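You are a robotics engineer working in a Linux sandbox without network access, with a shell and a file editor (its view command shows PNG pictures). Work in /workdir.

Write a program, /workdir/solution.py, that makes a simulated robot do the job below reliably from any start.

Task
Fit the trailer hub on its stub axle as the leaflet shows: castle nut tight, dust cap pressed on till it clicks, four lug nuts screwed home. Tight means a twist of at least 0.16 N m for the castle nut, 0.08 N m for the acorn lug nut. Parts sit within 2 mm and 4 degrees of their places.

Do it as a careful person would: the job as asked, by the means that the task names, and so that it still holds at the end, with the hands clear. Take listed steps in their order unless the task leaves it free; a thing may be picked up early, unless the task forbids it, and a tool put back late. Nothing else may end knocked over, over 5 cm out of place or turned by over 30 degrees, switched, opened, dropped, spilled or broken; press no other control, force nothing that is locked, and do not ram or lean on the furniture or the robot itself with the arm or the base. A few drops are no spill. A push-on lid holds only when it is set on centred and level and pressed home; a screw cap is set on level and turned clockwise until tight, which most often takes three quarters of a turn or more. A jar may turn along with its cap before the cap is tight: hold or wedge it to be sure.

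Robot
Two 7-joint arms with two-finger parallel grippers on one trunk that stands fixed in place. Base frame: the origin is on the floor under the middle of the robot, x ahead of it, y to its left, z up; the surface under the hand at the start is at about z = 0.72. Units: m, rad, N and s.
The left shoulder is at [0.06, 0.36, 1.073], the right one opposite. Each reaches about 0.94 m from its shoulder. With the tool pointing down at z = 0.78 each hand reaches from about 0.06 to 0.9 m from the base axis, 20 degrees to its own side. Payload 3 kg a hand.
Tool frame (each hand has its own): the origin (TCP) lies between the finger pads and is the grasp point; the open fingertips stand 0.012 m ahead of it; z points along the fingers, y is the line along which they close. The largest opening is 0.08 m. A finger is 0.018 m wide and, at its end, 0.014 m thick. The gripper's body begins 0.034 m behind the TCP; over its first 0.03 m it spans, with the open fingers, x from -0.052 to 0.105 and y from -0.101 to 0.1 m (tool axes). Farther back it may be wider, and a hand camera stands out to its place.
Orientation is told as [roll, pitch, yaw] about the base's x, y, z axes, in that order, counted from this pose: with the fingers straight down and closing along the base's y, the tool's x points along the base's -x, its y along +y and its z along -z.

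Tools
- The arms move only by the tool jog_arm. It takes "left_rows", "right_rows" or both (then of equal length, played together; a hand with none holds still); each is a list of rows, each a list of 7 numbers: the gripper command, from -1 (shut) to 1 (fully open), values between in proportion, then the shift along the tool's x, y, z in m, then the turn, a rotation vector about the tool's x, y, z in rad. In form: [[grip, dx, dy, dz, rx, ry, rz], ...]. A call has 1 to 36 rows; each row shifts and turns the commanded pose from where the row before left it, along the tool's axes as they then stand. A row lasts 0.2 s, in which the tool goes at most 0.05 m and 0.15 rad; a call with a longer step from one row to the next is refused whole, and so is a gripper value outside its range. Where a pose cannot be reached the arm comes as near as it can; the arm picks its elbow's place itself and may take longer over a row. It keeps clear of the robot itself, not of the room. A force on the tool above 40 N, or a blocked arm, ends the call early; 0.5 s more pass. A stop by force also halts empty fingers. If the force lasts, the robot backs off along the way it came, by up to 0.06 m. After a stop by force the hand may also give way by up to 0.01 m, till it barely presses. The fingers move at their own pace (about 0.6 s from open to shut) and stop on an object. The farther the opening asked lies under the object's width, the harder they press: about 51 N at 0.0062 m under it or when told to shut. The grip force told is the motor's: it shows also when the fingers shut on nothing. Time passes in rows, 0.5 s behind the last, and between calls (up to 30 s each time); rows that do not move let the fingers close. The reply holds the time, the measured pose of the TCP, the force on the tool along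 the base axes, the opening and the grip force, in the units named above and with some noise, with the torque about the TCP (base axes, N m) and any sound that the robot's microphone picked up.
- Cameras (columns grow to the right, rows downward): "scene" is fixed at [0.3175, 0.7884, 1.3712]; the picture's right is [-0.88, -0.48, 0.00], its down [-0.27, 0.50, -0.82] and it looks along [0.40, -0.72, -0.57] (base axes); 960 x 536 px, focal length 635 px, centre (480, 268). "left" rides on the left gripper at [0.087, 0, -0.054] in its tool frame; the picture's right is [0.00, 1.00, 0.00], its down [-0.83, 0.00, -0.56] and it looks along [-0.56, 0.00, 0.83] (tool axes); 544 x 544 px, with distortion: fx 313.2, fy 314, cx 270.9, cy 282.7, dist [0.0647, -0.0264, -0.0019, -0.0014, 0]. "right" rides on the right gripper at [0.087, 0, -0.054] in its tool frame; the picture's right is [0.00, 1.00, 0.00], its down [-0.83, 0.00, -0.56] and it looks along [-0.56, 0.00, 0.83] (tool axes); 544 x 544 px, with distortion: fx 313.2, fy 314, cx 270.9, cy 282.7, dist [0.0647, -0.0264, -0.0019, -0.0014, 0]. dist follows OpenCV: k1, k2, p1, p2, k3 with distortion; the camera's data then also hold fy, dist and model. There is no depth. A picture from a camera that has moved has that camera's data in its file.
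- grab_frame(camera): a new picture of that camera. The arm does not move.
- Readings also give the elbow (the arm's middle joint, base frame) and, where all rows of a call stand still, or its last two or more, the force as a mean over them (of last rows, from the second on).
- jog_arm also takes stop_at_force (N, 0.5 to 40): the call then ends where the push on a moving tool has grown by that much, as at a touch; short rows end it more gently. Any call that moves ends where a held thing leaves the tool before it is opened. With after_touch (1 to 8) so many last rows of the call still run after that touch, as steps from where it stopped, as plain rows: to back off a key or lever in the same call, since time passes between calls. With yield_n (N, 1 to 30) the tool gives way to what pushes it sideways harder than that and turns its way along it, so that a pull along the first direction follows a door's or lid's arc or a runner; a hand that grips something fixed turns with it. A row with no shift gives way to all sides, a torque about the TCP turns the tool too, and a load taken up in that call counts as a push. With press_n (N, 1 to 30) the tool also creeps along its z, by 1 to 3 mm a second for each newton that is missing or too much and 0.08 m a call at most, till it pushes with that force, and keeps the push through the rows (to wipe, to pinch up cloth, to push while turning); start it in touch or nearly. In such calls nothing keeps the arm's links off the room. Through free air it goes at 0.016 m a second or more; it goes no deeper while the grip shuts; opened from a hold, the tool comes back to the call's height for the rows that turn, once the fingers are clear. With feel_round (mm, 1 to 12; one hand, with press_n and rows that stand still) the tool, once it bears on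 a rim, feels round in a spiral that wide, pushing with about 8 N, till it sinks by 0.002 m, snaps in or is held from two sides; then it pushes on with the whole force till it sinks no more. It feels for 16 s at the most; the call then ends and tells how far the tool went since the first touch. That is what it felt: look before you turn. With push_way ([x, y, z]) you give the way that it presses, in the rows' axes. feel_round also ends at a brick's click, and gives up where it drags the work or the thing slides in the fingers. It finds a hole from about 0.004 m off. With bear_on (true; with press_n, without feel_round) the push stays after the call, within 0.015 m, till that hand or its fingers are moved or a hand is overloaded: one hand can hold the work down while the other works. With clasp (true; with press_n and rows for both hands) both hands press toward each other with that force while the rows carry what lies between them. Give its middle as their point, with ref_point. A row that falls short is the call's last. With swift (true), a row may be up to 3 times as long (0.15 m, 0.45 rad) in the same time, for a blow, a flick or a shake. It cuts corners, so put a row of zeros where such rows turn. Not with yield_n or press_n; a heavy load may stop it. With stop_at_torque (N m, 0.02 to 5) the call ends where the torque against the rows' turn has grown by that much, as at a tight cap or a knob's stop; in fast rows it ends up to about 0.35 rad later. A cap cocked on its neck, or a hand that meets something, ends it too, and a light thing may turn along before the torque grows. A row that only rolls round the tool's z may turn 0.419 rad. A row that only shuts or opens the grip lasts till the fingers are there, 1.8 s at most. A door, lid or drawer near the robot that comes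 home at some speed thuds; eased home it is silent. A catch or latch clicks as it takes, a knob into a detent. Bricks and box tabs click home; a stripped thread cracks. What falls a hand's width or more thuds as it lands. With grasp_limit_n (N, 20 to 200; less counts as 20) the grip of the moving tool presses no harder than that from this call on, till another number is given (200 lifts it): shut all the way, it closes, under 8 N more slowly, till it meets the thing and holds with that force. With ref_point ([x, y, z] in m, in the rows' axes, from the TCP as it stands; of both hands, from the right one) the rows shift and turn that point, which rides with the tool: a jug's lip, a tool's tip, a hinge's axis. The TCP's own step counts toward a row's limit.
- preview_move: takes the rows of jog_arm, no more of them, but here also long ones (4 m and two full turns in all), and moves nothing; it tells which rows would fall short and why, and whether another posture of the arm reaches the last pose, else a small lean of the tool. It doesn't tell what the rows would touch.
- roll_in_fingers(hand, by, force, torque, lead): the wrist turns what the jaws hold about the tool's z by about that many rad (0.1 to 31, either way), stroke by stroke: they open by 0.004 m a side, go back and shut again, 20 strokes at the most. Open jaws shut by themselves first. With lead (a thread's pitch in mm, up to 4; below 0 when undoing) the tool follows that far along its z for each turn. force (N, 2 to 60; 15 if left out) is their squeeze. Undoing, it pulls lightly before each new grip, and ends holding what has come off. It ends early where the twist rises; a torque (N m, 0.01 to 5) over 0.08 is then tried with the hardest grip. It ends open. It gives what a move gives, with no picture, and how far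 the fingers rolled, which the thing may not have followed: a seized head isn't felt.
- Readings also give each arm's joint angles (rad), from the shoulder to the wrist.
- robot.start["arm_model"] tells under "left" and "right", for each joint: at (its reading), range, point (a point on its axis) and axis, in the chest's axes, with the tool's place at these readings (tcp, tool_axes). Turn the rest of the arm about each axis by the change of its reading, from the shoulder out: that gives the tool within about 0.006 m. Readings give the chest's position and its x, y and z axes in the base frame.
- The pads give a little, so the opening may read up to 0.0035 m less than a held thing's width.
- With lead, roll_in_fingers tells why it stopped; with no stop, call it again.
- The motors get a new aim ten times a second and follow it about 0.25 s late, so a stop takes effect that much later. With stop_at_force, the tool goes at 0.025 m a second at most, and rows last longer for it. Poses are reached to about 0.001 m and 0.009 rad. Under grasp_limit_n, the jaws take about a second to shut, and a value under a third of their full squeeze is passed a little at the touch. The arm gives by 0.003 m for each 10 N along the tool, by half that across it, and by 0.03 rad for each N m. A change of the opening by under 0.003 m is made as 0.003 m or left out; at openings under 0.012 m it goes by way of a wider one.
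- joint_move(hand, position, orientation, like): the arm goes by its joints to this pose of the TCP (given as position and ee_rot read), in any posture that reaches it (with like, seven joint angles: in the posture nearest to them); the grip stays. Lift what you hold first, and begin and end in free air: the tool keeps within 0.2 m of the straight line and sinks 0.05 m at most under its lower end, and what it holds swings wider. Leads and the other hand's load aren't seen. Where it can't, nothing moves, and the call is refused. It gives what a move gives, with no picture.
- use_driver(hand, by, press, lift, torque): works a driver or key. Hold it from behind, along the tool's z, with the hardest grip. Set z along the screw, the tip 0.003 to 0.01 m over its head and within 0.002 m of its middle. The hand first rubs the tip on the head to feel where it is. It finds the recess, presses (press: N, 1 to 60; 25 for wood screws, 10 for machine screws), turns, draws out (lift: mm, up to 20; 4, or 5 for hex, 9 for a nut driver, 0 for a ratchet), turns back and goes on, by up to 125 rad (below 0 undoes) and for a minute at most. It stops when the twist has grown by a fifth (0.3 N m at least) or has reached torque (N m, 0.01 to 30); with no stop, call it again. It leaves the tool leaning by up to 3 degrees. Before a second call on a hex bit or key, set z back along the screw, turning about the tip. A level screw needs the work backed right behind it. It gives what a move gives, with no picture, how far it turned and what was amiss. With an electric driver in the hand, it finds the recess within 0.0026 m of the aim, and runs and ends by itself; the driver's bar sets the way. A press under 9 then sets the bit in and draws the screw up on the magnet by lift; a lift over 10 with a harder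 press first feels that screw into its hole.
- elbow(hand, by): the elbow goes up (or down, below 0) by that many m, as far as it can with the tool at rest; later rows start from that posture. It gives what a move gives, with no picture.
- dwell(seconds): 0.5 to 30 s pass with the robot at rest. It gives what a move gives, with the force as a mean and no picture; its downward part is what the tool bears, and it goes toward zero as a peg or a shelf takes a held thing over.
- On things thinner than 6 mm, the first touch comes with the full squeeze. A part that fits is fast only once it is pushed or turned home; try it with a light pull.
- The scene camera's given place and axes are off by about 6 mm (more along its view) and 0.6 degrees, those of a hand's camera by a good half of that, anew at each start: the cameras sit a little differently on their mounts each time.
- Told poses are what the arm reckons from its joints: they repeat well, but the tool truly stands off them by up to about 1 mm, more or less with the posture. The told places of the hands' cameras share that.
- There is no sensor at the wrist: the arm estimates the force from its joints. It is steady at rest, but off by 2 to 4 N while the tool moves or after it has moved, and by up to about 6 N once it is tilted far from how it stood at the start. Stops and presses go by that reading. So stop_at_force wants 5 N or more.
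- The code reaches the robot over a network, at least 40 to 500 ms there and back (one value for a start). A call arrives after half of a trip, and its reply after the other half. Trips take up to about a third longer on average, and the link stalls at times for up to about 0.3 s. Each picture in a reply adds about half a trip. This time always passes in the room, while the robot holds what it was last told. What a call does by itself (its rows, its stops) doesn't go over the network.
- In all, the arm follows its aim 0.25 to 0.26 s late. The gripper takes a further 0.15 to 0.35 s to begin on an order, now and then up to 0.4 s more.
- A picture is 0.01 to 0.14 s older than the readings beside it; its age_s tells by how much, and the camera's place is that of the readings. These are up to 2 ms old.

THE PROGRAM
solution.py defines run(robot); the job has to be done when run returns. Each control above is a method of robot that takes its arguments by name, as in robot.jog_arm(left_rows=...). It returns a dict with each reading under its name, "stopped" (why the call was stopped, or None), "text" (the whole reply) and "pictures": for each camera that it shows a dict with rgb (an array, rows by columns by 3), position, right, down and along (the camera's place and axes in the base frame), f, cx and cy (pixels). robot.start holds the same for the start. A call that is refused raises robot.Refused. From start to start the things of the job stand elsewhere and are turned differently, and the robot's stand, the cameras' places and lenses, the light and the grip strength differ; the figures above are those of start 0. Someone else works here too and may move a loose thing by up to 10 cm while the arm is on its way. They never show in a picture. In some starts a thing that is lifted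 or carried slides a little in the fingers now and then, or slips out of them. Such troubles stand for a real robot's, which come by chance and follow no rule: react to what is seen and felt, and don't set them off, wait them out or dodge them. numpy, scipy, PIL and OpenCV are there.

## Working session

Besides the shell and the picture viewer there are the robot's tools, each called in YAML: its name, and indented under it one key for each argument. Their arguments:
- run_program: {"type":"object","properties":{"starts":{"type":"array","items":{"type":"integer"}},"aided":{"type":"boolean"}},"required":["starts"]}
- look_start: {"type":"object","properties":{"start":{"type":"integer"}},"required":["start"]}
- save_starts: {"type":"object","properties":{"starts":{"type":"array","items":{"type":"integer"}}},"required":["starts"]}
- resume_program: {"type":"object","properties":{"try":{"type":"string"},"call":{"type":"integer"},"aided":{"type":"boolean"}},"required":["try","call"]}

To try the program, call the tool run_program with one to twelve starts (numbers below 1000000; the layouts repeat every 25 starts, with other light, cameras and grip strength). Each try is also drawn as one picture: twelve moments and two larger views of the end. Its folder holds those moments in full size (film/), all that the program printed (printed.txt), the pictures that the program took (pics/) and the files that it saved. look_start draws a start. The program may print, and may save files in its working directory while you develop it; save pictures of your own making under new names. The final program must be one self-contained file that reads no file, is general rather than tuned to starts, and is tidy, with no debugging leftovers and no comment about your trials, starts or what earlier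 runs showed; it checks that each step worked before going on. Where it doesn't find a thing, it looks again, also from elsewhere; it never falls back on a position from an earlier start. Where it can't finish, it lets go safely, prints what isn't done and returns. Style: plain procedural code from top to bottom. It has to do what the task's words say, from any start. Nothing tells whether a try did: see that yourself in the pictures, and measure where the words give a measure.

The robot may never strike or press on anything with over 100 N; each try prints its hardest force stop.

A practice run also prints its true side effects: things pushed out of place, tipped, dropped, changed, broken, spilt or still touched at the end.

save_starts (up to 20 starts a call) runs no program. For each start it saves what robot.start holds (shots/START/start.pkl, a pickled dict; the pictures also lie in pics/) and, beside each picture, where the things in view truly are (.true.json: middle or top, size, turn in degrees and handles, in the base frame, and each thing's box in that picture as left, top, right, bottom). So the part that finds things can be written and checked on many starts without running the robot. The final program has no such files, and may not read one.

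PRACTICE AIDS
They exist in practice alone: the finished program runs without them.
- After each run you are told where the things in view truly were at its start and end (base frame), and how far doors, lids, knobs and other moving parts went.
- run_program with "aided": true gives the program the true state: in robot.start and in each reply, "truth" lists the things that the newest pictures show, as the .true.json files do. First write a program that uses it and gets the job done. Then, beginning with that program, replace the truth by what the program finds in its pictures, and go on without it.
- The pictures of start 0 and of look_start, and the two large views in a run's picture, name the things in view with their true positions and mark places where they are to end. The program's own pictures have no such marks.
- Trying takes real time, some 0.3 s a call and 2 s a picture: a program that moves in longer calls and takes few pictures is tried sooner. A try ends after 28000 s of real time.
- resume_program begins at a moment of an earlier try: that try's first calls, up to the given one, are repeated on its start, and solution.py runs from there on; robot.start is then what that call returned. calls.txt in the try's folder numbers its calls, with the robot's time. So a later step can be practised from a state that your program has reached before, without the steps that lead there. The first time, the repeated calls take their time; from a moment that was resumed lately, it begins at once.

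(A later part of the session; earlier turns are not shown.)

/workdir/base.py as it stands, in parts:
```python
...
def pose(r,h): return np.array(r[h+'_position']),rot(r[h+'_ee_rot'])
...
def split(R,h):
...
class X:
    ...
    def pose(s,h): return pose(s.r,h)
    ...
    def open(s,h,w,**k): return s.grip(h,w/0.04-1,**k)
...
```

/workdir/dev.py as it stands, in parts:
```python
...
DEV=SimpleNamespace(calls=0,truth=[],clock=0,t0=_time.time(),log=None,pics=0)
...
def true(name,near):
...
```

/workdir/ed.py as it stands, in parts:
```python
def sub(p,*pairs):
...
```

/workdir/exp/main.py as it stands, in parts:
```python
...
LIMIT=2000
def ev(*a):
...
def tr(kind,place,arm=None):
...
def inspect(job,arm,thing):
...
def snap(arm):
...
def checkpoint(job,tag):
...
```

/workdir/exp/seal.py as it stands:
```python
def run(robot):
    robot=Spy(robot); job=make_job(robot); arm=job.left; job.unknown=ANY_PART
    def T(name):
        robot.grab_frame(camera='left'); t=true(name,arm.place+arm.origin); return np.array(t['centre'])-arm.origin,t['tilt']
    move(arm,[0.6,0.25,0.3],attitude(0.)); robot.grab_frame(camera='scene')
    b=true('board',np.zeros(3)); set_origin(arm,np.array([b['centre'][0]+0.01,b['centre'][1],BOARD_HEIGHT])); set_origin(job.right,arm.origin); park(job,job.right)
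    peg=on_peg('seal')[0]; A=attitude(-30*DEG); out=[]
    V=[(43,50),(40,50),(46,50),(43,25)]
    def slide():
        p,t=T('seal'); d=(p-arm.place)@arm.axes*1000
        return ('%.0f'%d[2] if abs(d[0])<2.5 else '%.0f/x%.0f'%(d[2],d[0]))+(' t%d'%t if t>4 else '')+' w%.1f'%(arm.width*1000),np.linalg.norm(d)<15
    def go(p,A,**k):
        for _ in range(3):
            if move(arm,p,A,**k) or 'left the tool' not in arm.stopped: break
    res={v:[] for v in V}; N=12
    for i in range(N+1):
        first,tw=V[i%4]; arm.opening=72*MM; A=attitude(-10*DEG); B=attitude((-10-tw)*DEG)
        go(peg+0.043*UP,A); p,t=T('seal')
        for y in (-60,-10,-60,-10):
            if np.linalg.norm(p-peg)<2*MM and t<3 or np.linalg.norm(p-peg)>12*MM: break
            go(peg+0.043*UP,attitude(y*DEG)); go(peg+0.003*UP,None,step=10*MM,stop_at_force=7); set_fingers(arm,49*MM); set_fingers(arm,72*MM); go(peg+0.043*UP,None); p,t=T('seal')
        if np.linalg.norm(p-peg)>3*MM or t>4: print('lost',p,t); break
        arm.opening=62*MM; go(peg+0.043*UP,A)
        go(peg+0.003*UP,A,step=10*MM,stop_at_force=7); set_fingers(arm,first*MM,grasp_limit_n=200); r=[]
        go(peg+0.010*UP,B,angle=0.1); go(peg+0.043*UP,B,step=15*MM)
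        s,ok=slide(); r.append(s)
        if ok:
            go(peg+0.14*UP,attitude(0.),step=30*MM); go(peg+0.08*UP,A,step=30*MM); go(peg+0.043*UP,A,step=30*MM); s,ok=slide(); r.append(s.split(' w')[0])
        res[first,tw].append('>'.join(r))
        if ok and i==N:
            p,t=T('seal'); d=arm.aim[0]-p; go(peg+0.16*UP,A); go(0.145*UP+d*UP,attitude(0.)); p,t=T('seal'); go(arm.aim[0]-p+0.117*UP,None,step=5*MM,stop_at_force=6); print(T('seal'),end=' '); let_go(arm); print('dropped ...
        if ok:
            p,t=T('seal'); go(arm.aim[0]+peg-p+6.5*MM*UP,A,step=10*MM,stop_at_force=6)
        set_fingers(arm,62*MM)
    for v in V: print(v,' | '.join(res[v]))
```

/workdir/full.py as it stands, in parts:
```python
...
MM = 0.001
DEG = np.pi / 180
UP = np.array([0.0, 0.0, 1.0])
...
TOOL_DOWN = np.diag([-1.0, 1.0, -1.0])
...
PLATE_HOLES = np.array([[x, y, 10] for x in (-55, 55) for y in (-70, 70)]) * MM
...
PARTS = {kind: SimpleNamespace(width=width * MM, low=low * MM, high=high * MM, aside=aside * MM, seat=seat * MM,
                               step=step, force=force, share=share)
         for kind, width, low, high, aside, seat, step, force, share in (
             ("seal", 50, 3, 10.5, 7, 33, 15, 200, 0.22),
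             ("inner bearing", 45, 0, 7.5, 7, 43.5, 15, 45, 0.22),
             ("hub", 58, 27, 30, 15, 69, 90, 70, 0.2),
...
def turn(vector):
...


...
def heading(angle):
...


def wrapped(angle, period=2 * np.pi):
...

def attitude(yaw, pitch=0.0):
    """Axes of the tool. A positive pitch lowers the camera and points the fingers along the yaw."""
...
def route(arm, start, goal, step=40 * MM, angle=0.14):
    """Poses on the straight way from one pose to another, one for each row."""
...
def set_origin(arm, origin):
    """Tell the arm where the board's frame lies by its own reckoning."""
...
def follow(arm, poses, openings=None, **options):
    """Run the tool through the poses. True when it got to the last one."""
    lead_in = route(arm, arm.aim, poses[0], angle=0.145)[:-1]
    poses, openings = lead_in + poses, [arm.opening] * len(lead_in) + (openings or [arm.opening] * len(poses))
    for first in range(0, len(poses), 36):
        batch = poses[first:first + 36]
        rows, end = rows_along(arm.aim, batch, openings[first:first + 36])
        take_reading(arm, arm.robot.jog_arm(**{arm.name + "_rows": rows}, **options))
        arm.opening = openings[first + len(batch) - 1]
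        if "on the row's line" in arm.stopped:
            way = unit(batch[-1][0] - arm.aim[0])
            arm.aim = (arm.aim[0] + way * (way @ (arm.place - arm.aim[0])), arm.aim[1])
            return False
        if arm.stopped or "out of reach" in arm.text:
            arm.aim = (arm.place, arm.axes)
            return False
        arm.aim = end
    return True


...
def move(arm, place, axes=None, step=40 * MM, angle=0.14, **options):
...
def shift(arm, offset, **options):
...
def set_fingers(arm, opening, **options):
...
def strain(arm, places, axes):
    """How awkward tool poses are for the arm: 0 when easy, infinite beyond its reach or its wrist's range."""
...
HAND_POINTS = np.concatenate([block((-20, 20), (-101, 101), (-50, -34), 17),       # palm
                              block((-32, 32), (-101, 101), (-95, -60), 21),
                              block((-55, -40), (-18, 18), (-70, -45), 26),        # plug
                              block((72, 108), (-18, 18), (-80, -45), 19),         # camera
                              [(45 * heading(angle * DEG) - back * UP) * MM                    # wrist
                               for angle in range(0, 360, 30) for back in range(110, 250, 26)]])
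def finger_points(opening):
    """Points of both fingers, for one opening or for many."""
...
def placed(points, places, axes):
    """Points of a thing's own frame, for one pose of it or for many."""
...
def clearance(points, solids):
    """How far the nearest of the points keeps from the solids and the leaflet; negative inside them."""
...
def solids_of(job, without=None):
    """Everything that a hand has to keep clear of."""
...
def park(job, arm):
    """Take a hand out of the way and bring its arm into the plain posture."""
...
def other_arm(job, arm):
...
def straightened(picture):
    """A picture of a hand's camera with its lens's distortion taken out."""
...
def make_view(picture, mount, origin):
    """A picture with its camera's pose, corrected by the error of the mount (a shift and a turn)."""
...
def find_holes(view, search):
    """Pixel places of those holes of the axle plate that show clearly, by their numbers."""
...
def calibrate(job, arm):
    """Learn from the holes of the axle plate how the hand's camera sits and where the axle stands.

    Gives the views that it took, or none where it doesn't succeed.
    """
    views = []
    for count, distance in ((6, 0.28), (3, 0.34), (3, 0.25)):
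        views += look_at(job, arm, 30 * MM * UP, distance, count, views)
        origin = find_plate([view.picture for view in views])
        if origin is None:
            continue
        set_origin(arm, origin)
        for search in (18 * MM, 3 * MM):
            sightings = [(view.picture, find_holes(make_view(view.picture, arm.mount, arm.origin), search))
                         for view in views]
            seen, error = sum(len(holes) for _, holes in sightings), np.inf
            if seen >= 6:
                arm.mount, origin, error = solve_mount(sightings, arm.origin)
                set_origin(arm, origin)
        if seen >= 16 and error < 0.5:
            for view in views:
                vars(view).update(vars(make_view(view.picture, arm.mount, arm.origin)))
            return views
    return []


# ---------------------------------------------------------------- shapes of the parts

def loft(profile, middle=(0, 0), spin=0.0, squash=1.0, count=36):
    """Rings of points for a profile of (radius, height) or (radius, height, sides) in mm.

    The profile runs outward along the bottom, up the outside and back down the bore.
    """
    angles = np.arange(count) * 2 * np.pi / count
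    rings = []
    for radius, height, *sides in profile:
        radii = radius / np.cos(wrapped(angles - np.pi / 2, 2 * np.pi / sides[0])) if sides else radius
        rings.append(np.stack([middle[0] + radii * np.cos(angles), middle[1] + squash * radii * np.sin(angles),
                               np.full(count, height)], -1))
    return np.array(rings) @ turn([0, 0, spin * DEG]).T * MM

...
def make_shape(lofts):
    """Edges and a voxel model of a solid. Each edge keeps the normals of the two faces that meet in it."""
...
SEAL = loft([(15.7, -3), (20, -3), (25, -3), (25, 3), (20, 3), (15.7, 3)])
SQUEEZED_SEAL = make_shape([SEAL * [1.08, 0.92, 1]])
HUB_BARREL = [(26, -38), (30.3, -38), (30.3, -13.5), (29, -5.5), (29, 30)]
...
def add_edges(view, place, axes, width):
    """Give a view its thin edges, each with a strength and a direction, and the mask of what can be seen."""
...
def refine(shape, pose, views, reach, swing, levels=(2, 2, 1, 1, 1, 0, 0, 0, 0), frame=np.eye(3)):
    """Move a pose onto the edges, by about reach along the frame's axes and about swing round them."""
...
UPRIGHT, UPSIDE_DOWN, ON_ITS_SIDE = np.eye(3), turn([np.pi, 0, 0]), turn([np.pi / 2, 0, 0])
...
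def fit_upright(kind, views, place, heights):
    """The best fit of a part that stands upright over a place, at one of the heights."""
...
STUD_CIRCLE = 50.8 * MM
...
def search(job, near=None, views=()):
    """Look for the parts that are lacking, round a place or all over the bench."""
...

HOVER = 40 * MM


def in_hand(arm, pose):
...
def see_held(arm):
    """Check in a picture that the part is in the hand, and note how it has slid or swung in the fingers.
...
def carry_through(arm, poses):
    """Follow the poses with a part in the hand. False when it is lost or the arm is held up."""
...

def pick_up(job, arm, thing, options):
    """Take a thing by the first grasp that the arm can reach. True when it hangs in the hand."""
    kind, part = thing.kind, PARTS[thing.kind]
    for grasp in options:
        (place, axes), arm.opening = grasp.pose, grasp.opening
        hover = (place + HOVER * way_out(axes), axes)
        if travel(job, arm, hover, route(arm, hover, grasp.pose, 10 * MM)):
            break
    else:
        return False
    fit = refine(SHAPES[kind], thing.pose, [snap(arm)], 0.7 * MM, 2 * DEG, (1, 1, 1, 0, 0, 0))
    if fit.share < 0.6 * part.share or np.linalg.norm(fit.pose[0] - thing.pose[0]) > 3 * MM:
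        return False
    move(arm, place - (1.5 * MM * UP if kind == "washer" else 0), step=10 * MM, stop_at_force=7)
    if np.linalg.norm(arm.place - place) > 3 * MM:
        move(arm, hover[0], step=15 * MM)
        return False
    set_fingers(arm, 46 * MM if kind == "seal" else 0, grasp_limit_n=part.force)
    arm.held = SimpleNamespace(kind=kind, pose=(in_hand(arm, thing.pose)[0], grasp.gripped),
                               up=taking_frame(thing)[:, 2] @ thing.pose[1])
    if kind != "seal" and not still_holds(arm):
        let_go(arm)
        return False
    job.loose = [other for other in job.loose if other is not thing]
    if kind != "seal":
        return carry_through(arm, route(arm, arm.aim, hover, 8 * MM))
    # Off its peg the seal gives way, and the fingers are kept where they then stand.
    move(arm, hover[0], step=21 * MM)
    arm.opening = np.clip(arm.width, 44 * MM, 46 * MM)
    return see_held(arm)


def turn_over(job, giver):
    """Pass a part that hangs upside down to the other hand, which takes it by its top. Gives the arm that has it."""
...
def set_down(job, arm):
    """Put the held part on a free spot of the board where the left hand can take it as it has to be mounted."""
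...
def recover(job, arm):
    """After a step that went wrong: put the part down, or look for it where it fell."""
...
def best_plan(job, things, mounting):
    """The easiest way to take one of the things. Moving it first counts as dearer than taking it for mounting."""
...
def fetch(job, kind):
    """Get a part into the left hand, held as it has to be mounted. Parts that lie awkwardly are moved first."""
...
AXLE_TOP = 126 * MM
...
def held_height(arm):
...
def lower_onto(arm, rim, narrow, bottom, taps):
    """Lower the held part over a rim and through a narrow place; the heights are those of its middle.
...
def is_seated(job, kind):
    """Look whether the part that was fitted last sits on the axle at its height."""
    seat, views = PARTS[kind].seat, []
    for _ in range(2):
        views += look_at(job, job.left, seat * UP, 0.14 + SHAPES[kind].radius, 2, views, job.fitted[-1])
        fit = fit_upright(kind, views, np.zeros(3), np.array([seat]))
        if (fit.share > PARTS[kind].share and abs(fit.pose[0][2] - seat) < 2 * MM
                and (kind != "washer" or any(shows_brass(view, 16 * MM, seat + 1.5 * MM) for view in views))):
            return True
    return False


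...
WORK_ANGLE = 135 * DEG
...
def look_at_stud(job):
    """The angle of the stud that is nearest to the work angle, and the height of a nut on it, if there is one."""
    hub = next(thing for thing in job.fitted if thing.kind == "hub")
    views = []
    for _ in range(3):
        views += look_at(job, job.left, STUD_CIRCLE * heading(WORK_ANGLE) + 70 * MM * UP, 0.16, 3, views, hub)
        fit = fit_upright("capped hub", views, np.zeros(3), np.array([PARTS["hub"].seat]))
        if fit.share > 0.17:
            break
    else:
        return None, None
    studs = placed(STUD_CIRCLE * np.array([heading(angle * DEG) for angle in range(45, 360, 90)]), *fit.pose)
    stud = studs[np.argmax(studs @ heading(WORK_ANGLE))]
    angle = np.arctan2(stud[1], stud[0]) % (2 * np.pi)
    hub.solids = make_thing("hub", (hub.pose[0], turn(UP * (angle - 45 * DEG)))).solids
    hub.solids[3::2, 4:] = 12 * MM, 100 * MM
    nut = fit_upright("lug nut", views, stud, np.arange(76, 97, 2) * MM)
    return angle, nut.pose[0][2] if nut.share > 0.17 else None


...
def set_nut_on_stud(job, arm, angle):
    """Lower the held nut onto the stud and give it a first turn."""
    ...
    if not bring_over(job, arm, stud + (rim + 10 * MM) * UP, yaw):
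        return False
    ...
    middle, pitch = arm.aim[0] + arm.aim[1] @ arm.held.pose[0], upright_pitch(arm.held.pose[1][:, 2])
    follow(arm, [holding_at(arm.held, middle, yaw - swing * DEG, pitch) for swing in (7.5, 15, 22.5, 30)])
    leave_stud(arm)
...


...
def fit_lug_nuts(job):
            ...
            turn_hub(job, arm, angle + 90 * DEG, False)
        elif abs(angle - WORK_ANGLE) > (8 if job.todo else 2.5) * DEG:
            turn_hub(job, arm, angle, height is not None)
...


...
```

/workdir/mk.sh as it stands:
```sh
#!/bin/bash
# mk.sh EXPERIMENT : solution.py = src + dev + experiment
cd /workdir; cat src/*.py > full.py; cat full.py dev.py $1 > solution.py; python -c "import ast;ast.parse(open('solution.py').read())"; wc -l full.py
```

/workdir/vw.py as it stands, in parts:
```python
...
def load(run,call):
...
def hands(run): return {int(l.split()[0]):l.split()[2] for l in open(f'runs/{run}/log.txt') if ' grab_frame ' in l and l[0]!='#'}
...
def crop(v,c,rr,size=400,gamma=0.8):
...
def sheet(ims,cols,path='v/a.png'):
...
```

run_program:
  starts: [131,141,133]
  aided: true

```text
start 131: the program ran to its end; ended at 225 s after 168 calls; force stops 0; side effects: none; picture: runs/027_start131/film.png
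truly, at the start (base frame, m): grease seal middle [0.66, 0.335, 0.743], turned -90.0 degrees; taper bearing middle [0.66, 0.415, 0.747], turned -90.0 degrees; taper bearing middle [0.66, 0.005, 0.747], turned -90.0 degrees; alloy trailer hub middle [0.783, 0.426, 0.77], turned 167.0 degrees; spindle washer middle [0.66, -0.075, 0.741], turned -90.0 degrees; castle nut middle [0.863, -0.154, 0.739], turned -21.0 degrees; dust cap middle [0.727, -0.087, 0.75], turned 10.0 degrees; acorn lug nut middle [0.897, 0.197, 0.742], turned 124.0 degrees; acorn lug nut middle [0.648, 0.142, 0.742], turned 87.0 degrees; acorn lug nut middle [0.569, 0.006, 0.73], turned -126.0 degrees; acorn lug nut middle [0.787, -0.186, 0.742], turned 144.0 degrees; stub axle middle [0.765, 0.17, 0.795], turned -90.0 degrees; trailer hub board middle [0.755, 0.17, 0.734], turned -90.0 degrees
truly, at the end (base frame, m): grease seal middle [0.66, 0.335, 0.746], turned -126.0 degrees; taper bearing middle [0.656, 0.414, 0.747], turned -90.0 degrees; taper bearing middle [0.66, 0.005, 0.747], turned -90.0 degrees; alloy trailer hub middle [0.782, 0.427, 0.77], turned 167.0 degrees; castle nut middle [0.863, -0.154, 0.739], turned -21.0 degrees; acorn lug nut middle [0.895, 0.197, 0.742], turned 124.0 degrees; acorn lug nut middle [0.647, 0.142, 0.742], turned 87.0 degrees; acorn lug nut middle [0.568, 0.005, 0.73], turned -129.0 degrees; stub axle middle [0.764, 0.17, 0.795], turned -90.0 degrees; trailer hub board middle [0.753, 0.17, 0.734], turned -90.0 degrees; trailer hub leaflet middle [1.063, 0.232, 0.853], turned -92.0 degrees
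lost [-0.105  0.165  0.014] 8
(43, 50) 43 w42.5 | 4 w42.5>4 | 4 w41.8>4
(40, 50) 4 w38.2>4 | 43 w40.3 | 9 w40.3>11
(46, 50) 43 w46.1 | 43 w44.3
(43, 25) 3 w41.8>4 | 4 w41.8>5

start 141: the program ran to its end; ended at 354 s after 212 calls; force stops 0; side effects: none; picture: runs/027_start141/film.png
truly, at the start (base frame, m): grease seal middle [0.66, 0.285, 0.743], turned -90.0 degrees; taper bearing middle [0.66, 0.365, 0.747], turned -90.0 degrees; taper bearing middle [0.66, -0.045, 0.747], turned -90.0 degrees; alloy trailer hub middle [0.786, 0.431, 0.77], turned 62.0 degrees; spindle washer middle [0.66, -0.125, 0.741], turned -90.0 degrees; castle nut middle [0.837, -0.197, 0.739], turned 51.0 degrees; dust cap middle [0.589, -0.058, 0.75], turned -102.0 degrees; acorn lug nut middle [0.63, 0.157, 0.742], turned 49.0 degrees; acorn lug nut middle [0.627, 0.01, 0.742], turned 28.0 degrees; acorn lug nut middle [0.896, 0.252, 0.742], turned -50.0 degrees; acorn lug nut middle [0.766, 0.004, 0.742], turned -87.0 degrees; stub axle middle [0.765, 0.12, 0.795], turned -90.0 degrees; trailer hub board middle [0.755, 0.12, 0.734], turned -90.0 degrees
truly, at the end (base frame, m): grease seal middle [0.66, 0.285, 0.743], turned 165.0 degrees; taper bearing middle [0.659, 0.365, 0.747], turned -90.0 degrees; taper bearing middle [0.66, -0.045, 0.747], turned -90.0 degrees; alloy trailer hub middle [0.785, 0.431, 0.77], turned 62.0 degrees; spindle washer middle [0.66, -0.125, 0.741], turned -90.0 degrees; castle nut middle [0.837, -0.197, 0.739], turned 51.0 degrees; dust cap middle [0.589, -0.058, 0.75], turned -102.0 degrees; acorn lug nut middle [0.63, 0.156, 0.742], turned 49.0 degrees; acorn lug nut middle [0.626, 0.01, 0.742], turned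 28.0 degrees; acorn lug nut middle [0.896, 0.252, 0.742], turned -50.0 degrees; acorn lug nut middle [0.766, 0.004, 0.742], turned -87.0 degrees; stub axle middle [0.765, 0.12, 0.795], turned -90.0 degrees; trailer hub board middle [0.755, 0.12, 0.734], turned -90.0 degrees
(43, 50) 5 w42.4>5 | 4 w42.4>4 | 5 w42.6>6 | 7 w42.9>43
(40, 50) 2 w38.7>3 | 4 w39.0>4 | 3 w39.5>3
(46, 50) 8 w45.5>9 | 5 w45.8>5 | 4 w45.5>4
(43, 25) 5 w42.1>5 | 6 w42.9>6 | 2 w42.4>3

start 133: the program ran to its end; ended at 240 s after 208 calls; force stops 0; side effects: none; picture: runs/027_start133/film.png
truly, at the start (base frame, m): grease seal middle [0.66, 0.335, 0.743], turned -90.0 degrees; taper bearing middle [0.66, 0.415, 0.747], turned -90.0 degrees; taper bearing middle [0.66, 0.005, 0.747], turned -90.0 degrees; alloy trailer hub middle [0.787, 0.446, 0.77], turned 103.0 degrees; spindle washer middle [0.66, -0.075, 0.741], turned -90.0 degrees; castle nut middle [0.895, -0.11, 0.739], turned -85.0 degrees; dust cap middle [0.622, 0.142, 0.75], turned -8.0 degrees; acorn lug nut middle [0.69, -0.212, 0.73], turned -129.0 degrees; acorn lug nut middle [0.845, -0.223, 0.73], turned -74.0 degrees; acorn lug nut middle [0.611, -0.046, 0.742], turned -136.0 degrees; acorn lug nut middle [0.871, 0.281, 0.742], turned 151.0 degrees
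truly, at the end (base frame, m): grease seal middle [0.765, 0.17, 0.765], turned 29.0 degrees; taper bearing middle [0.659, 0.415, 0.747], turned -90.0 degrees; taper bearing middle [0.66, 0.005, 0.747], turned -90.0 degrees; spindle washer middle [0.66, -0.075, 0.741], turned -90.0 degrees; castle nut middle [0.895, -0.11, 0.739], turned -85.0 degrees; dust cap middle [0.621, 0.142, 0.75], turned -8.0 degrees; acorn lug nut middle [0.69, -0.212, 0.73], turned -129.0 degrees; acorn lug nut middle [0.845, -0.223, 0.73], turned -74.0 degrees; acorn lug nut middle [0.611, -0.047, 0.742], turned -136.0 degrees; acorn lug nut middle [0.87, 0.282, 0.742], turned 151.0 degrees; stub axle middle [0.764, 0.17, 0.795], turned -90.0 degrees; trailer hub board middle [0.754, 0.17, 0.734], turned -90.0 degrees; trailer hub leaflet middle [1.07, 0.093, 0.853], turned -84.0 degrees
(array([0.   , 0.   , 0.117]), 1) dropped (array([0.   , 0.   , 0.033]), 0)
(43, 50) 5 w41.7>6 | 7 w41.9>43 | 43 w43.2 | 5 w42.3>7
(40, 50) -0 t8 w38.8>-0 t8 | 9 w40.3>9 | 4 w38.4>3
(46, 50) 4 w44.4>5 | 4 w45.1>4 | 40 t8 w45.7
(43, 25) 4 w40.8>4 | 42 w43.3 | 4 w42.2>5
```

```bash
cd /workdir && python - <<'E'
s=open('exp/seal.py').read()
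s=s.replace("V=[(43,50),(40,50),(46,50),(43,25)]","V=[(43,0),(43,60),(47,0),(36,0)]").replace("N=12","N=7")
s=s.replace("go(peg+0.010*UP,B,angle=0.1); go(peg+0.043*UP,B,step=15*MM)","""L=[]; y0=true('seal',peg+arm.origin)['yaw']
        for k in range(7):
            if k: go(peg+(0.003+0.002*k)*UP,attitude((-10-tw*k/6)*DEG))
            p,t=T('seal'); L.append('%.0f:%.0f%s y%.0f w%.1f g%.0f F%.0f'%((arm.place[2]-peg[2]-0.003)*1000,(p[2]-peg[2])*1000,' t%d'%t if t>2 else '',true('seal',peg+arm.origin)['yaw']-y0,arm.width*1000,DEV.last['left_grip_force'],arm.force[2]))
        go(peg+0.043*UP,B,step=15*MM); print(first,tw,'|'.join(L),'=>',slide()[0])""").replace("    for v in V: print(v,' | '.join(res[v]))\n","").replace("        if ok:\n            go(peg+0.14","        if 0:\n            go(peg+0.14").replace("ok and i==N","0")
open('exp/seal2.py','w').write(s)
E
./mk.sh exp/seal2.py
```

```text
1687 full.py
```

run_program:
  starts: [131,133]
  aided: true

```text
start 131: the program ran to its end; ended at 141 s after 135 calls; force stops 0; side effects: none; picture: runs/028_start131/film.png
truly, at the start (base frame, m): grease seal middle [0.66, 0.335, 0.743], turned -90.0 degrees; taper bearing middle [0.66, 0.415, 0.747], turned -90.0 degrees; taper bearing middle [0.66, 0.005, 0.747], turned -90.0 degrees; alloy trailer hub middle [0.783, 0.426, 0.77], turned 167.0 degrees; spindle washer middle [0.66, -0.075, 0.741], turned -90.0 degrees; castle nut middle [0.863, -0.154, 0.739], turned -21.0 degrees; dust cap middle [0.727, -0.087, 0.75], turned 10.0 degrees; acorn lug nut middle [0.897, 0.197, 0.742], turned 124.0 degrees; acorn lug nut middle [0.648, 0.142, 0.742], turned 87.0 degrees; acorn lug nut middle [0.569, 0.006, 0.73], turned -126.0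 degrees; acorn lug nut middle [0.787, -0.186, 0.742], turned 144.0 degrees; stub axle middle [0.765, 0.17, 0.795], turned -90.0 degrees; trailer hub board middle [0.755, 0.17, 0.734], turned -90.0 degrees
truly, at the end (base frame, m): grease seal middle [0.655, 0.335, 0.745], turned -49.0 degrees; taper bearing middle [0.66, 0.415, 0.747], turned -90.0 degrees; taper bearing middle [0.66, 0.005, 0.747], turned -90.0 degrees; alloy trailer hub middle [0.783, 0.427, 0.77], turned 167.0 degrees; spindle washer middle [0.66, -0.075, 0.741], turned -90.0 degrees; castle nut middle [0.863, -0.153, 0.739], turned -21.0 degrees; acorn lug nut middle [0.897, 0.198, 0.742], turned 124.0 degrees; acorn lug nut middle [0.648, 0.142, 0.742], turned 86.0 degrees; acorn lug nut middle [0.568, 0.006, 0.73], turned -123.0 degrees; stub axle middle [0.765, 0.171, 0.795], turned -90.0 degrees; trailer hub board middle [0.755, 0.171, 0.734], turned -90.0 degrees; trailer hub leaflet middle [1.063, 0.232, 0.853], turned -92.0 degrees
43 0 1:0 y0 w47.9 g54 F2|2:2 y0 w43.6 g30 F0|2:2 y0 w42.8 g51 F-5|2:3 y0 w42.8 g51 F-10|9:3 t9 y5 w45.7 g17 F-1|10:3 t9 y5 w47.2 g39 F-1|12:4 t8 y5 w42.5 g2 F-0 => 41/x4 t11 w41.0
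43 60 0:1 y0 w47.5 g42 F1|2:2 y-7 w43.9 g23 F-2|3:4 t5 y-5 w44.6 g19 F-4|6:6 y-13 w41.4 g2 F-1|8:8 y-23 w41.4 g2 F-0|10:10 y-33 w41.4 g2 F-0|12:12 y-43 w41.4 g2 F-1 => 3 w41.4
47 0 0:0 y0 w49.0 g20 F0|2:2 y0 w48.6 g14 F0|4:0 y1 w49.0 g19 F-0|5:1 y1 w49.0 g19 F-1|8:2 y2 w48.6 g17 F-1|10:3 t3 y2 w47.2 g7 F-1|11:1 t3 y5 w47.2 g0 F-0 => 43 w47.2
36 0 -0:0 y0 w47.9 g55 F0|2:2 y0 w43.2 g40 F-0|2:2 y0 w42.8 g53 F-4|3:4 t4 y2 w42.8 g53 F-7|5:5 y4 w39.2 g32 F-9|5:5 y4 w39.2 g32 F-14|5:5 y4 w39.2 g32 F-18 => 41/x5 t14 w35.6
lost [-0.11   0.165  0.013] 13

start 133: the program ran to its end; ended at 63 s after 83 calls; force stops 0; side effects: none; picture: runs/028_start133/film.png
truly, at the start (base frame, m): grease seal middle [0.66, 0.335, 0.743], turned -90.0 degrees; taper bearing middle [0.66, 0.415, 0.747], turned -90.0 degrees; taper bearing middle [0.66, 0.005, 0.747], turned -90.0 degrees; alloy trailer hub middle [0.787, 0.446, 0.77], turned 103.0 degrees; spindle washer middle [0.66, -0.075, 0.741], turned -90.0 degrees; castle nut middle [0.895, -0.11, 0.739], turned -85.0 degrees; dust cap middle [0.622, 0.142, 0.75], turned -8.0 degrees; acorn lug nut middle [0.69, -0.212, 0.73], turned -129.0 degrees; acorn lug nut middle [0.845, -0.223, 0.73], turned -74.0 degrees; acorn lug nut middle [0.611, -0.046, 0.742], turned -136.0 degrees; acorn lug nut middle [0.871, 0.281, 0.742], turned 151.0 degrees
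truly, at the end (base frame, m): grease seal middle [0.71, 0.312, 0.735], turned 90.0 degrees; taper bearing middle [0.66, 0.415, 0.747], turned -90.0 degrees; taper bearing middle [0.66, 0.005, 0.747], turned -90.0 degrees; alloy trailer hub middle [0.787, 0.446, 0.77], turned 102.0 degrees; spindle washer middle [0.66, -0.075, 0.741], turned -90.0 degrees; castle nut middle [0.895, -0.11, 0.739], turned -85.0 degrees; dust cap middle [0.622, 0.142, 0.75], turned -8.0 degrees; acorn lug nut middle [0.69, -0.212, 0.73], turned -129.0 degrees; acorn lug nut middle [0.845, -0.223, 0.73], turned -74.0 degrees; acorn lug nut middle [0.611, -0.046, 0.742], turned -136.0 degrees; acorn lug nut middle [0.871, 0.281, 0.742], turned 151.0 degrees; stub axle middle [0.765, 0.17, 0.795], turned -90.0 degrees; trailer hub board middle [0.755, 0.17, 0.734], turned -90.0 degrees
43 0 0:0 y0 w48.1 g40 F-0|2:2 y0 w44.2 g10 F-0|2:2 y0 w44.3 g10 F-7|5:5 y1 w42.3 g2 F-1|8:8 y1 w42.3 g1 F-1|10:10 y1 w42.3 g1 F-1|12:12 y1 w42.3 g1 F-1 => 3 w42.3
43 60 0:0 y0 w48.1 g41 F-0|2:2 y-6 w46.0 g20 F0|3:3 y-10 w45.3 g18 F-2|6:5 y-13 w41.4 g2 F0|8:6 y-24 w41.4 g2 F0|10:8 y-34 w41.4 g2 F0|12:10 y-44 w41.4 g1 F-0 => 4 w41.4
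47 0 0:0 y0 w49.1 g16 F1|2:2 y-1 w47.5 g9 F-0|4:0 y0 w49.2 g14 F0|6:2 y-1 w47.2 g6 F0|8:3 y-1 w46.7 g4 F-0|9:4 t3 y-2 w45.9 g1 F-2|12:6 y-2 w45.9 g0 F-1 => 10 w45.9
lost [-0.055  0.142  0.003] 0
```

```bash
cd /workdir && export OMP_NUM_THREADS=1 OPENBLAS_NUM_THREADS=1 && ls runs/027_start141/pics | head -5; cat > t31.py <<'E'
from vw import *
import json,re
from PIL import Image
ims=[]
for s in (141,133):
    ref=pickle.load(open(sorted(glob.glob(f'runs/025_start{s}/views/*.pkl'))[30],'rb')); ref=pickle.load(open([f for f in sorted(glob.glob(f'runs/025_start{s}/views/*.pkl')) if hands(f'025_start{s}')[int(f[-8:-4])]=='left'][-1],'rb'))
    L=[l for l in open(f'runs/027_start{s}/log.txt') if l[0]!='#']; pics=sorted(glob.glob(f'runs/027_start{s}/pics/*left*.json')); k=0; n=0
    pics=[p for p in pics if 'true' not in p and not p.split('/')[-1].startswith('000')]
    for l in L:
        m=re.search(r' l n=.* p(\[.*?\]) r(\[.*?\]) .* w([\d.]+) ',l)
        if m: p,r,w=np.array(eval(m[1])),eval(m[2]),float(m[3])
        if 'grab_frame left' in l:
            f=pics[k]; k+=1
            if not 0.037<w<0.044 or n>=5: continue
            j=json.load(open(f)); rgb=np.array(Image.open(glob.glob(f[:-5]+'.[pj][np]g')[0]).convert('RGB'))
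            v=make_view(straightened(dict(j,rgb=rgb)),ref['mount'],ref['origin']); A=Rotation.from_euler('xyz',r).as_matrix()@TOOL_DOWN; P=p-ref['origin']; add_edges(v,P,A,w)
            out=[]
            for ax in ((1,1-(50-w*1000)/50),(1.08,0.92),(1.08,0.84),(1.13,0.84),(1.17,0.84),(1.21,0.84)):
                sh=make_shape([SEAL*[*ax,1]]); fit=refine(sh,(P-4*MM*UP,A@TOOL_DOWN),[v],np.array([2,0.3,2])*MM,np.array([1.5,6,2])*DEG,frame=A); out.append('%.2f z%.0f'%(fit.share,((fit.pose[0]-P)@A)[2]*1000))
            print(s,w,out); n+=1
            if n<4: ims.append(crop(v,P-4*MM*UP,0.04,300)[0])
sheet(ims,3)
E
python t31.py
```

```text
000_left.json
000_left.png
000_right.json
000_right.png
000_scene.json
141 0.0424 ['0.41 z5', '0.40 z9', '0.41 z4', '0.39 z4', '0.37 z4', '0.35 z5']
141 0.0424 ['0.40 z4', '0.38 z8', '0.41 z4', '0.39 z4', '0.37 z4', '0.34 z4']
141 0.0424 ['0.40 z4', '0.38 z8', '0.40 z4', '0.36 z4', '0.36 z4', '0.34 z4']
141 0.0387 ['0.41 z1', '0.32 z10', '0.39 z6', '0.40 z5', '0.44 z6', '0.43 z6']
141 0.0387 ['0.41 z2', '0.19 z8', '0.39 z6', '0.42 z6', '0.42 z7', '0.46 z7']
133 0.0417 ['0.40 z4', '0.36 z10', '0.41 z5', '0.40 z5', '0.39 z5', '0.37 z5']
133 0.0417 ['0.36 z6', '0.32 z11', '0.37 z7', '0.37 z7', '0.36 z7', '0.35 z7']
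133 0.0417 ['0.36 z6', '0.35 z11', '0.38 z7', '0.37 z7', '0.34 z7', '0.34 z7']
133 0.0388 ['0.21 z0', '0.20 z2', '0.18 z3', '0.17 z2', '0.16 z2', '0.24 z2']
133 0.0388 ['0.20 z2', '0.21 z2', '0.20 z5', '0.20 z2', '0.18 z0', '0.13 z3']
```

```bash
cd /workdir && export OMP_NUM_THREADS=1 OPENBLAS_NUM_THREADS=1 && cp -r src src_bak_025 && python - <<'E'
from ed import *
sub('src/e_shapes.py','SEAL * [1.08, 0.92, 1]','SEAL * [1.08, 0.84, 1]')
sub('src/i_grasp.py','''    set_fingers(arm, 46 * MM if kind == "seal" else 0, grasp_limit_n=part.force)''','''    set_fingers(arm, SEAL_SQUEEZE if kind == "seal" else 0, grasp_limit_n=part.force)''',
'''    if kind != "seal":
        return carry_through(arm, route(arm, arm.aim, hover, 8 * MM))
    # Off its peg the seal gives way, and the fingers are kept where they then stand.
    move(arm, hover[0], step=21 * MM)
    arm.opening = np.clip(arm.width, 44 * MM, 46 * MM)
    return see_held(arm)
''','''    return twist_off(job, arm, thing) if kind == "seal" else carry_through(arm, route(arm, arm.aim, hover, 8 * MM))
''',
'HOVER = 40 * MM\n','HOVER = 40 * MM\nSEAL_SQUEEZE = 42 * MM\n',
'def pick_up(job, arm, thing, options):','''def twist_off(job, arm, seal):
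    """Draw the seal, which clings to its peg, off with a twist as wide as there is room for."""
    middle, (place, axes) = seal.pose[0], arm.aim
    body = np.concatenate([HAND_POINTS, finger_points(PARTS["seal"].width)])
    for angle in (-40, 40, -20, 20, 0):
        twists = turn(np.linspace(0, angle * DEG, 7)[:, None] * UP)
        places, all_axes = middle + twists @ (place - middle) + np.linspace(0, 7 * MM, 7)[:, None] * UP, twists @ axes
        room = clearance(placed(body, places, all_axes), solids_of(job))
        if room.min() > min(room[0] - MM, 4 * MM) and strain(arm, places, all_axes).max() < 1:
            break
    for goal in ((places[-1], all_axes[-1]), (places[-1] + 33 * MM * UP, all_axes[-1])):
        if not move(arm, *goal, step=15 * MM, angle=0.1):
            move(arm, *goal, step=15 * MM, angle=0.1)
    return see_held(arm)


def pick_up(job, arm, thing, options):''')
sub('src/j_mount.py','''        return False
    if not lower_onto(arm, rim, narrow, rim''','''        return False
    if kind == "seal":
        # Squeezed, it only passes the thread; over that it is let out.
        shift(arm, (AXLE_TOP - 7 * MM - held_height(arm)) * UP, step=10 * MM, stop_at_force=6)
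        set_fingers(arm, 47 * MM)
    if not lower_onto(arm, rim, narrow, rim''',
'''        fit = fit_upright(kind, views, np.zeros(3), np.array([seat]))
''','''        follow_board(job, views)
        fit = fit_upright(kind, views, np.zeros(3), np.array([seat]))
''')
sub('src/d_camera.py','''            for view in views:
                vars(view).update(vars(make_view(view.picture, arm.mount, arm.origin)))
            return views
    return []
''','''            for view in views:
                vars(view).update(vars(make_view(view.picture, arm.mount, arm.origin)))
            return views
    return []


def follow_board(job, views):
    """The board lies loose. Where the plate's holes show that it has crept, its frame goes along."""
    offsets = []
    for view in views:
        for number, pixel in find_holes(view, 6 * MM).items():
            ray = np.linalg.solve(view.matrix.T, [*pixel, 1])
            offsets.append(view.place - PLATE_HOLES[number] - ray * (view.place - PLATE_HOLES[number])[2] / ray[2])
    creep = np.median(offsets, 0) if len(offsets) >= 5 else np.zeros(3)
    if np.linalg.norm(creep) > 0.7 * MM:
        for arm in (job.left, job.right):
            set_origin(arm, arm.origin + creep)
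        for view in views:
            view.place = view.place - creep
''')
sub('src/k_lugs.py','''        fit = fit_upright("capped hub"''','''        follow_board(job, views)
        fit = fit_upright("capped hub"''',
'''    studs = placed(STUD_CIRCLE * np.array([heading(angle * DEG) for angle in range(45, 360, 90)]), *fit.pose)
    stud = studs[np.argmax(studs @ heading(WORK_ANGLE))]
    angle = np.arctan2(stud[1], stud[0]) % (2 * np.pi)
''','''    angle = WORK_ANGLE + wrapped(np.arctan2(fit.pose[1][1, 0], fit.pose[1][0, 0]), 90 * DEG)
    stud = fit.pose[0] + STUD_CIRCLE * heading(angle)
''',
'for swing in (7.5, 15, 22.5, 30)])','for swing in (6, 12)])',
'(8 if job.todo else 2.5) * DEG','(8 if job.todo else 2) * DEG')
E
cat src/*.py > full.py; python -c "import full"; grep -n "WORK_ANGLE = " src/k_lugs.py
```

```text
6:WORK_ANGLE = 135 * DEG
```

```bash
cd /workdir && cp exp/main.py exp/flip.py && cat >> exp/flip.py <<'E'
MAX_SEARCHES=7; LIMIT=3000
def do_steps(job):
    checkpoint(job,'flip')
    for kind in ('dust cap','castle nut','outer bearing','inner bearing'):
        for _ in range(3):
            plan=best_plan(job,[t for t in job.loose if t.kind==kind],False); arm=plan.arm
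            if plan.thing.looked is arm: break
            inspect(job,arm,plan.thing)
        park(job,other_arm(job,arm))
        if not pick_up(job,arm,plan.thing,plan.options): print(kind,'no pick'); recover(job,arm); continue
        arm.held.pose=(arm.held.pose[0],arm.held.pose[1]@UPSIDE_DOWN); keep=globals()['see_held']; globals()['see_held']=lambda a:snap(a) and True
        new=turn_over(job,arm); globals()['see_held']=keep
        new.held.pose=(new.held.pose[0],new.held.pose[1]@UPSIDE_DOWN)
        if new is not arm: new.held.up=-UP
        see_held(new); ok=set_down(job,new); print(kind,'flip',arm.name,'->',new.name,ok,end='; ')
        if not ok: recover(job,new)
        ev('CHECKPOINT real',kind); r=fetch(job,kind); print('fetch',r,end=' ')
        if r: see_held(job.left); print(tr(kind,job.left.place,job.left),end=''); set_down(job,job.left)
        print()
    return False
E
./mk.sh exp/flip.py
```

```text
1719 full.py
```

run_program:
  starts: [143,131,138]
  aided: true

```text
start 143: the program ran to its end; ended at 979 s after 486 calls; force stops 0; side effects: none; picture: runs/029_start143/film.png
truly, at the start (base frame, m): grease seal middle [0.66, 0.185, 0.743], turned -90.0 degrees; taper bearing middle [0.66, 0.265, 0.747], turned -90.0 degrees; taper bearing middle [0.66, -0.145, 0.747], turned -90.0 degrees; alloy trailer hub middle [0.786, 0.266, 0.77], turned 14.0 degrees; spindle washer middle [0.66, -0.225, 0.741], turned -90.0 degrees; castle nut middle [0.723, -0.326, 0.739], turned -135.0 degrees; dust cap middle [0.577, -0.201, 0.748], turned -12.0 degrees; acorn lug nut middle [0.897, -0.157, 0.742], turned 60.0 degrees; acorn lug nut middle [0.627, 0.063, 0.742], turned 41.0 degrees; acorn lug nut middle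 [0.874, -0.089, 0.742], turned -132.0 degrees; acorn lug nut middle [0.595, -0.008, 0.742], turned -175.0 degrees; stub axle middle [0.765, 0.02, 0.795], turned -90.0 degrees; trailer hub board middle [0.755, 0.02, 0.734], turned -90.0 degrees
truly, at the end (base frame, m): grease seal middle [0.66, 0.185, 0.743], turned -90.0 degrees; taper bearing middle [0.73, 0.15, 0.739], turned 53.0 degrees; taper bearing middle [0.671, 0.351, 0.739], turned -164.0 degrees; alloy trailer hub middle [0.786, 0.266, 0.77], turned 14.0 degrees; castle nut middle [0.61, 0.129, 0.739], turned 120.0 degrees; dust cap middle [0.63, -0.07, 0.75], turned 70.0 degrees; acorn lug nut middle [0.897, -0.157, 0.742], turned 60.0 degrees; acorn lug nut middle [0.627, 0.063, 0.742], turned 41.0 degrees; acorn lug nut middle [0.875, -0.089, 0.742], turned -132.0 degrees
dust cap flip right -> left True; fetch True  TRUE in hand (-0.7,0.6,4.5) t0
castle nut flip right -> left True; fetch True  TRUE in hand (-0.6,0.0,5.2) t1
outer bearing flip right -> left True; fetch True  TRUE in hand (2.7,0.7,9.9) t180
inner bearing flip left -> right True; fetch True  TRUE in hand (-0.0,-0.6,5.6) t0
Not done: seal, inner bearing, hub, outer bearing, washer, castle nut, dust cap, lug nut, lug nut, lug nut, lug nut
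calls 486 clock 978.7 real 908

start 131: the program ran to its end; ended at 903 s after 500 calls; force stops 0; side effects: none; picture: runs/029_start131/film.png
truly, at the start (base frame, m): grease seal middle [0.66, 0.335, 0.743], turned -90.0 degrees; taper bearing middle [0.66, 0.415, 0.747], turned -90.0 degrees; taper bearing middle [0.66, 0.005, 0.747], turned -90.0 degrees; alloy trailer hub middle [0.783, 0.426, 0.77], turned 167.0 degrees; spindle washer middle [0.66, -0.075, 0.741], turned -90.0 degrees; castle nut middle [0.863, -0.154, 0.739], turned -21.0 degrees; dust cap middle [0.727, -0.087, 0.75], turned 10.0 degrees; acorn lug nut middle [0.897, 0.197, 0.742], turned 124.0 degrees; acorn lug nut middle [0.648, 0.142, 0.742], turned 87.0 degrees; acorn lug nut middle [0.569, 0.006, 0.73], turned -126.0 degrees; acorn lug nut middle [0.787, -0.186, 0.742], turned 144.0 degrees; stub axle middle [0.765, 0.17, 0.795], turned -90.0 degrees; trailer hub board middle [0.755, 0.17, 0.734], turned -90.0 degrees
truly, at the end (base frame, m): grease seal middle [0.66, 0.335, 0.743], turned -90.0 degrees; taper bearing middle [0.629, 0.221, 0.739], turned -108.0 degrees; taper bearing middle [0.61, -0.139, 0.739], turned 65.0 degrees; alloy trailer hub middle [0.783, 0.426, 0.77], turned 167.0 degrees; spindle washer middle [0.66, -0.075, 0.741], turned -90.0 degrees; castle nut middle [0.61, 0.08, 0.739], turned 100.0 degrees; dust cap middle [0.749, 0.021, 0.75], turned -161.0 degrees; acorn lug nut middle [0.897, 0.197, 0.742], turned 124.0 degrees; acorn lug nut middle [0.648, 0.142, 0.742], turned 87.0 degrees; acorn lug nut middle [0.569, 0.006, 0.73], turned -126.0 degrees; acorn lug nut middle [0.787, -0.186, 0.742], turned 144.0 degrees
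dust cap flip right -> left True; fetch True  TRUE in hand (0.5,-0.3,5.1) t1
castle nut flip right -> left True; fetch True  TRUE in hand (0.5,-0.2,5.4) t0
outer bearing flip left -> right True; fetch True  TRUE in hand (-0.4,-0.4,9.9) t180
inner bearing flip left -> right True; fetch True  TRUE in hand (-0.3,0.1,5.0) t0
Not done: seal, inner bearing, hub, outer bearing, washer, castle nut, dust cap, lug nut, lug nut, lug nut, lug nut
calls 500 clock 903.4 real 866

start 138: the program ran to its end; ended at 998 s after 591 calls; force stops 0; side effects: none; picture: runs/029_start138/film.png
truly, at the start (base frame, m): grease seal middle [0.66, 0.285, 0.743], turned -90.0 degrees; taper bearing middle [0.66, 0.365, 0.747], turned -90.0 degrees; taper bearing middle [0.66, -0.045, 0.747], turned -90.0 degrees; alloy trailer hub middle [0.776, 0.379, 0.77], turned 113.0 degrees; spindle washer middle [0.66, -0.125, 0.741], turned -90.0 degrees; castle nut middle [0.695, -0.257, 0.734], turned -30.0 degrees; dust cap middle [0.786, -0.134, 0.75], turned -73.0 degrees; acorn lug nut middle [0.871, 0.071, 0.742], turned 107.0 degrees; acorn lug nut middle [0.613, 0.137, 0.742], turned -166.0 degrees; acorn lug nut middle [0.799, -0.259, 0.731], turned -64.0 degrees; acorn lug nut middle [0.568, -0.251, 0.73], turned 25.0 degrees
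truly, at the end (base frame, m): taper bearing middle [0.631, 0.21, 0.739], turned 164.0 degrees; taper bearing middle [0.811, 0.27, 0.739], turned -175.0 degrees; alloy trailer hub middle [0.776, 0.379, 0.77], turned 113.0 degrees; spindle washer middle [0.66, -0.125, 0.741], turned -90.0 degrees; castle nut middle [0.611, -0.17, 0.739], turned -160.0 degrees; dust cap middle [0.631, 0.05, 0.75], turned 137.0 degrees; acorn lug nut middle [0.871, 0.071, 0.742], turned 107.0 degrees; acorn lug nut middle [0.799, -0.259, 0.731], turned -65.0 degrees; acorn lug nut middle [0.568, -0.251, 0.73], turned 25.0 degrees
dust cap flip right -> left True; fetch True  TRUE in hand (-0.2,0.1,4.5) t0
castle nut flip right -> left True; fetch True  TRUE in hand (0.7,0.3,5.7) t0
outer bearing flip right -> left True; fetch True  TRUE in hand (-0.8,0.3,9.2) t180
inner bearing flip left -> right True; fetch True  TRUE in hand (0.6,0.7,5.1) t0
Not done: seal, inner bearing, hub, outer bearing, washer, castle nut, dust cap, lug nut, lug nut, lug nut, lug nut
calls 591 clock 998.1 real 969
```

```bash
cd /workdir
grep -h "< inspect" runs/029_*/ev.txt | grep -o "= [a-z ]*(.*" | sed 's/([-0-9.,]*) //; s/ dir[-0-9]*//; s/ y[-0-9]*//' | awk '{printf "%s; ", $0}' | sed 's/= //g; s/TRUE d//g; s/ bearing//g' | cut -c1-1800; echo; python odd.py '029_*' | grep -v "lacking\|stop [lr] .*the force on" | cut -c1-130 | head -30
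```

```text
dust captilt0 (-0.1,0.0,0.5) t0 ; dust captilt180 (0.7,0.9,1.2) t180 ; dust captilt180 (-0.5,0.8,1.2) t180 ; dust captilt180 (0.4,0.8,1.2) t180 ; dust captilt180 (-0.5,0.7,1.2) t180 ; dust captilt0 (0.1,0.8,0.5) t0 ; castle nuttilt0 (0.4,-0.2,-0.5) t0 ; castle nuttilt180 (-0.6,-0.5,-0.5) t180 ; castle nuttilt0 (-0.1,-0.1,-0.5) t0 ; outertilt0 (-0.5,-0.3,0.0) t180 ; outertilt180 (-0.7,-0.0,0.0) t0 ; outertilt0 (-0.1,0.0,-0.0) t180 ; innertilt0 (-0.2,0.1,0.0) t0 ; innertilt180 (-0.1,0.4,0.0) t180 ; innertilt0 (-0.5,0.1,0.0) t0 ; dust captilt0 (0.4,0.3,0.5) t0 ; dust captilt180 (0.2,-0.1,1.2) t180 ; dust captilt180 (0.0,0.4,1.2) t180 ; dust captilt180 (0.8,0.1,1.2) t180 ; dust captilt180 (1.1,-0.0,1.2) t180 ; dust captilt180 (0.9,-0.4,1.2) t180 ; dust captilt180 (0.8,-0.0,1.2) t180 ; dust captilt0 (0.1,0.1,0.5) t0 ; castle nuttilt26 (0.3,1.1,-1.1) t26 ; castle nuttilt180 (0.5,-0.8,-0.5) t180 ; castle nuttilt0 (1.1,-0.4,-0.5) t0 ; outertilt0 (0.5,-0.1,0.0) t180 ; outertilt0 (0.8,0.1,0.0) t180 ; outertilt180 (0.7,-0.3,0.0) t0 ; outertilt0 (0.5,-0.1,0.0) t180 ; innertilt0 (0.4,0.1,0.0) t0 ; innertilt180 (1.0,0.2,0.0) t180 ; innertilt180 (1.0,0.7,0.0) t180 ; innertilt180 (0.9,0.1,0.0) t180 ; innertilt0 (0.7,-0.3,0.0) t0 ; dust captilt25 (-0.4,0.7,-0.6) t25 ; dust captilt180 (0.6,0.1,1.2) t180 ; dust captilt180 (-0.3,0.3,1.2) t180 ; dust captilt0 (0.1,-0.5,0.5) t0 ; castle nuttilt0 (-0.5,-0.3,-0.5) t0 ; castle nuttilt180 (0.3,-0.3,-0.5) t180 ; castle nuttilt180 (0.9,-0.6,-0.5) t180 ; castle nuttilt0 (0.8,0.4,-0.5) t0 ; outertilt0 (-0.3,-0.1,0.0) t180 ; outertilt180 (-0.1,0.1,0.0) t0 ; outertilt0 (0.9,0.1,0.0) t180 ; innertilt0 (0.3,-0.0,0.0) t0 ; innertilt180 (0.7,0.1,0.0) t180 ; innertilt180 (0.1,0.5,0.0) t180 ; innertilt0 (-0.0,0.3,0.0) t0 ; 

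== 029_start131
  -- real dust cap
   159 276s see_held dust cap False was (0.1,0.0,4.0) up-168 fit (4.9,-0.0,6.2) up-145 sh 0.09 0.09 0.08 0.09 0.08 0.09 0.08 sc-13
  -- real castle nut
  -- real outer bearing
   385 700s stop l (-155.3,-309.1,17.3) goal (-155.1,-309.2,16.7) F [ 0. -0.3 1.3] w44.3 touch
   406 729s stop l (-155.0,-309.1,16.7) goal (-154.9,-309.7,15.6) F [ 1. -1.3 0.7] w42.8 touch
== 029_start138
  -- flip
   126 207s stop l (-135.5,-71.3,23.1) goal (-135.3,-71.6,21.7) F [-0.1 0. 0.1] w56.0 touch
  -- real dust cap
   151 242s < pick_up = False
   151 242s > recover R
   160 253s < inspect = None
   160 253s > search (-135.0,-70.4,16.8) []
   205 338s see_held dust cap False was (-0.7,-0.0,3.2) up-180 fit (-2.4,-0.0,5.2) up179 sh 0.14 0.14 0.14 0.14 0.14 0.06 0.14 sc6
   228 373s see_held dust cap False was (-0.3,0.0,3.7) up-180 fit (-4.0,-0.0,5.2) up179 sh 0.10 0.14 0.10 0.14 0.15 0.08 0.12 sc76
   286 475s stop l (-134.6,-70.7,21.9) goal (-135.0,-70.2,21.0) F [-0.5 1.5 0.7] w57.1 touch
   315 523s stop r (-116.0,-142.9,238.5) goal (-59.7,-185.7,240.0) F [-0.5 1.5 -2.4] w50.1
  -- real outer bearing
   452 758s stop r (-35.3,-131.0,22.1) goal (-34.9,-130.3,15.8) F [0.4 1. 0.4] w42.8 touch
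   475 797s stop l (45.2,150.5,16.6) goal (45.0,149.7,15.7) F [ 1.1 -0.5 -0.8] w43.1 touch
== 029_start143
  -- real dust cap
   169 332s stop l (-134.8,-89.7,24.9) goal (-135.0,-90.2,22.8) F [0.6 0. 0.9] w57.6 touch
   190 367s stop l (-135.1,-88.8,21.6) goal (-135.1,-89.3,20.6) F [ 0.7 -0.3 1.1] w57.6 touch
  -- real castle nut
   328 655s stop l (-95.8,328.8,17.9) goal (-95.3,328.4,16.7) F [ 1.1 -0.3 1.2] w42.7 touch
  -- real outer bearing
```

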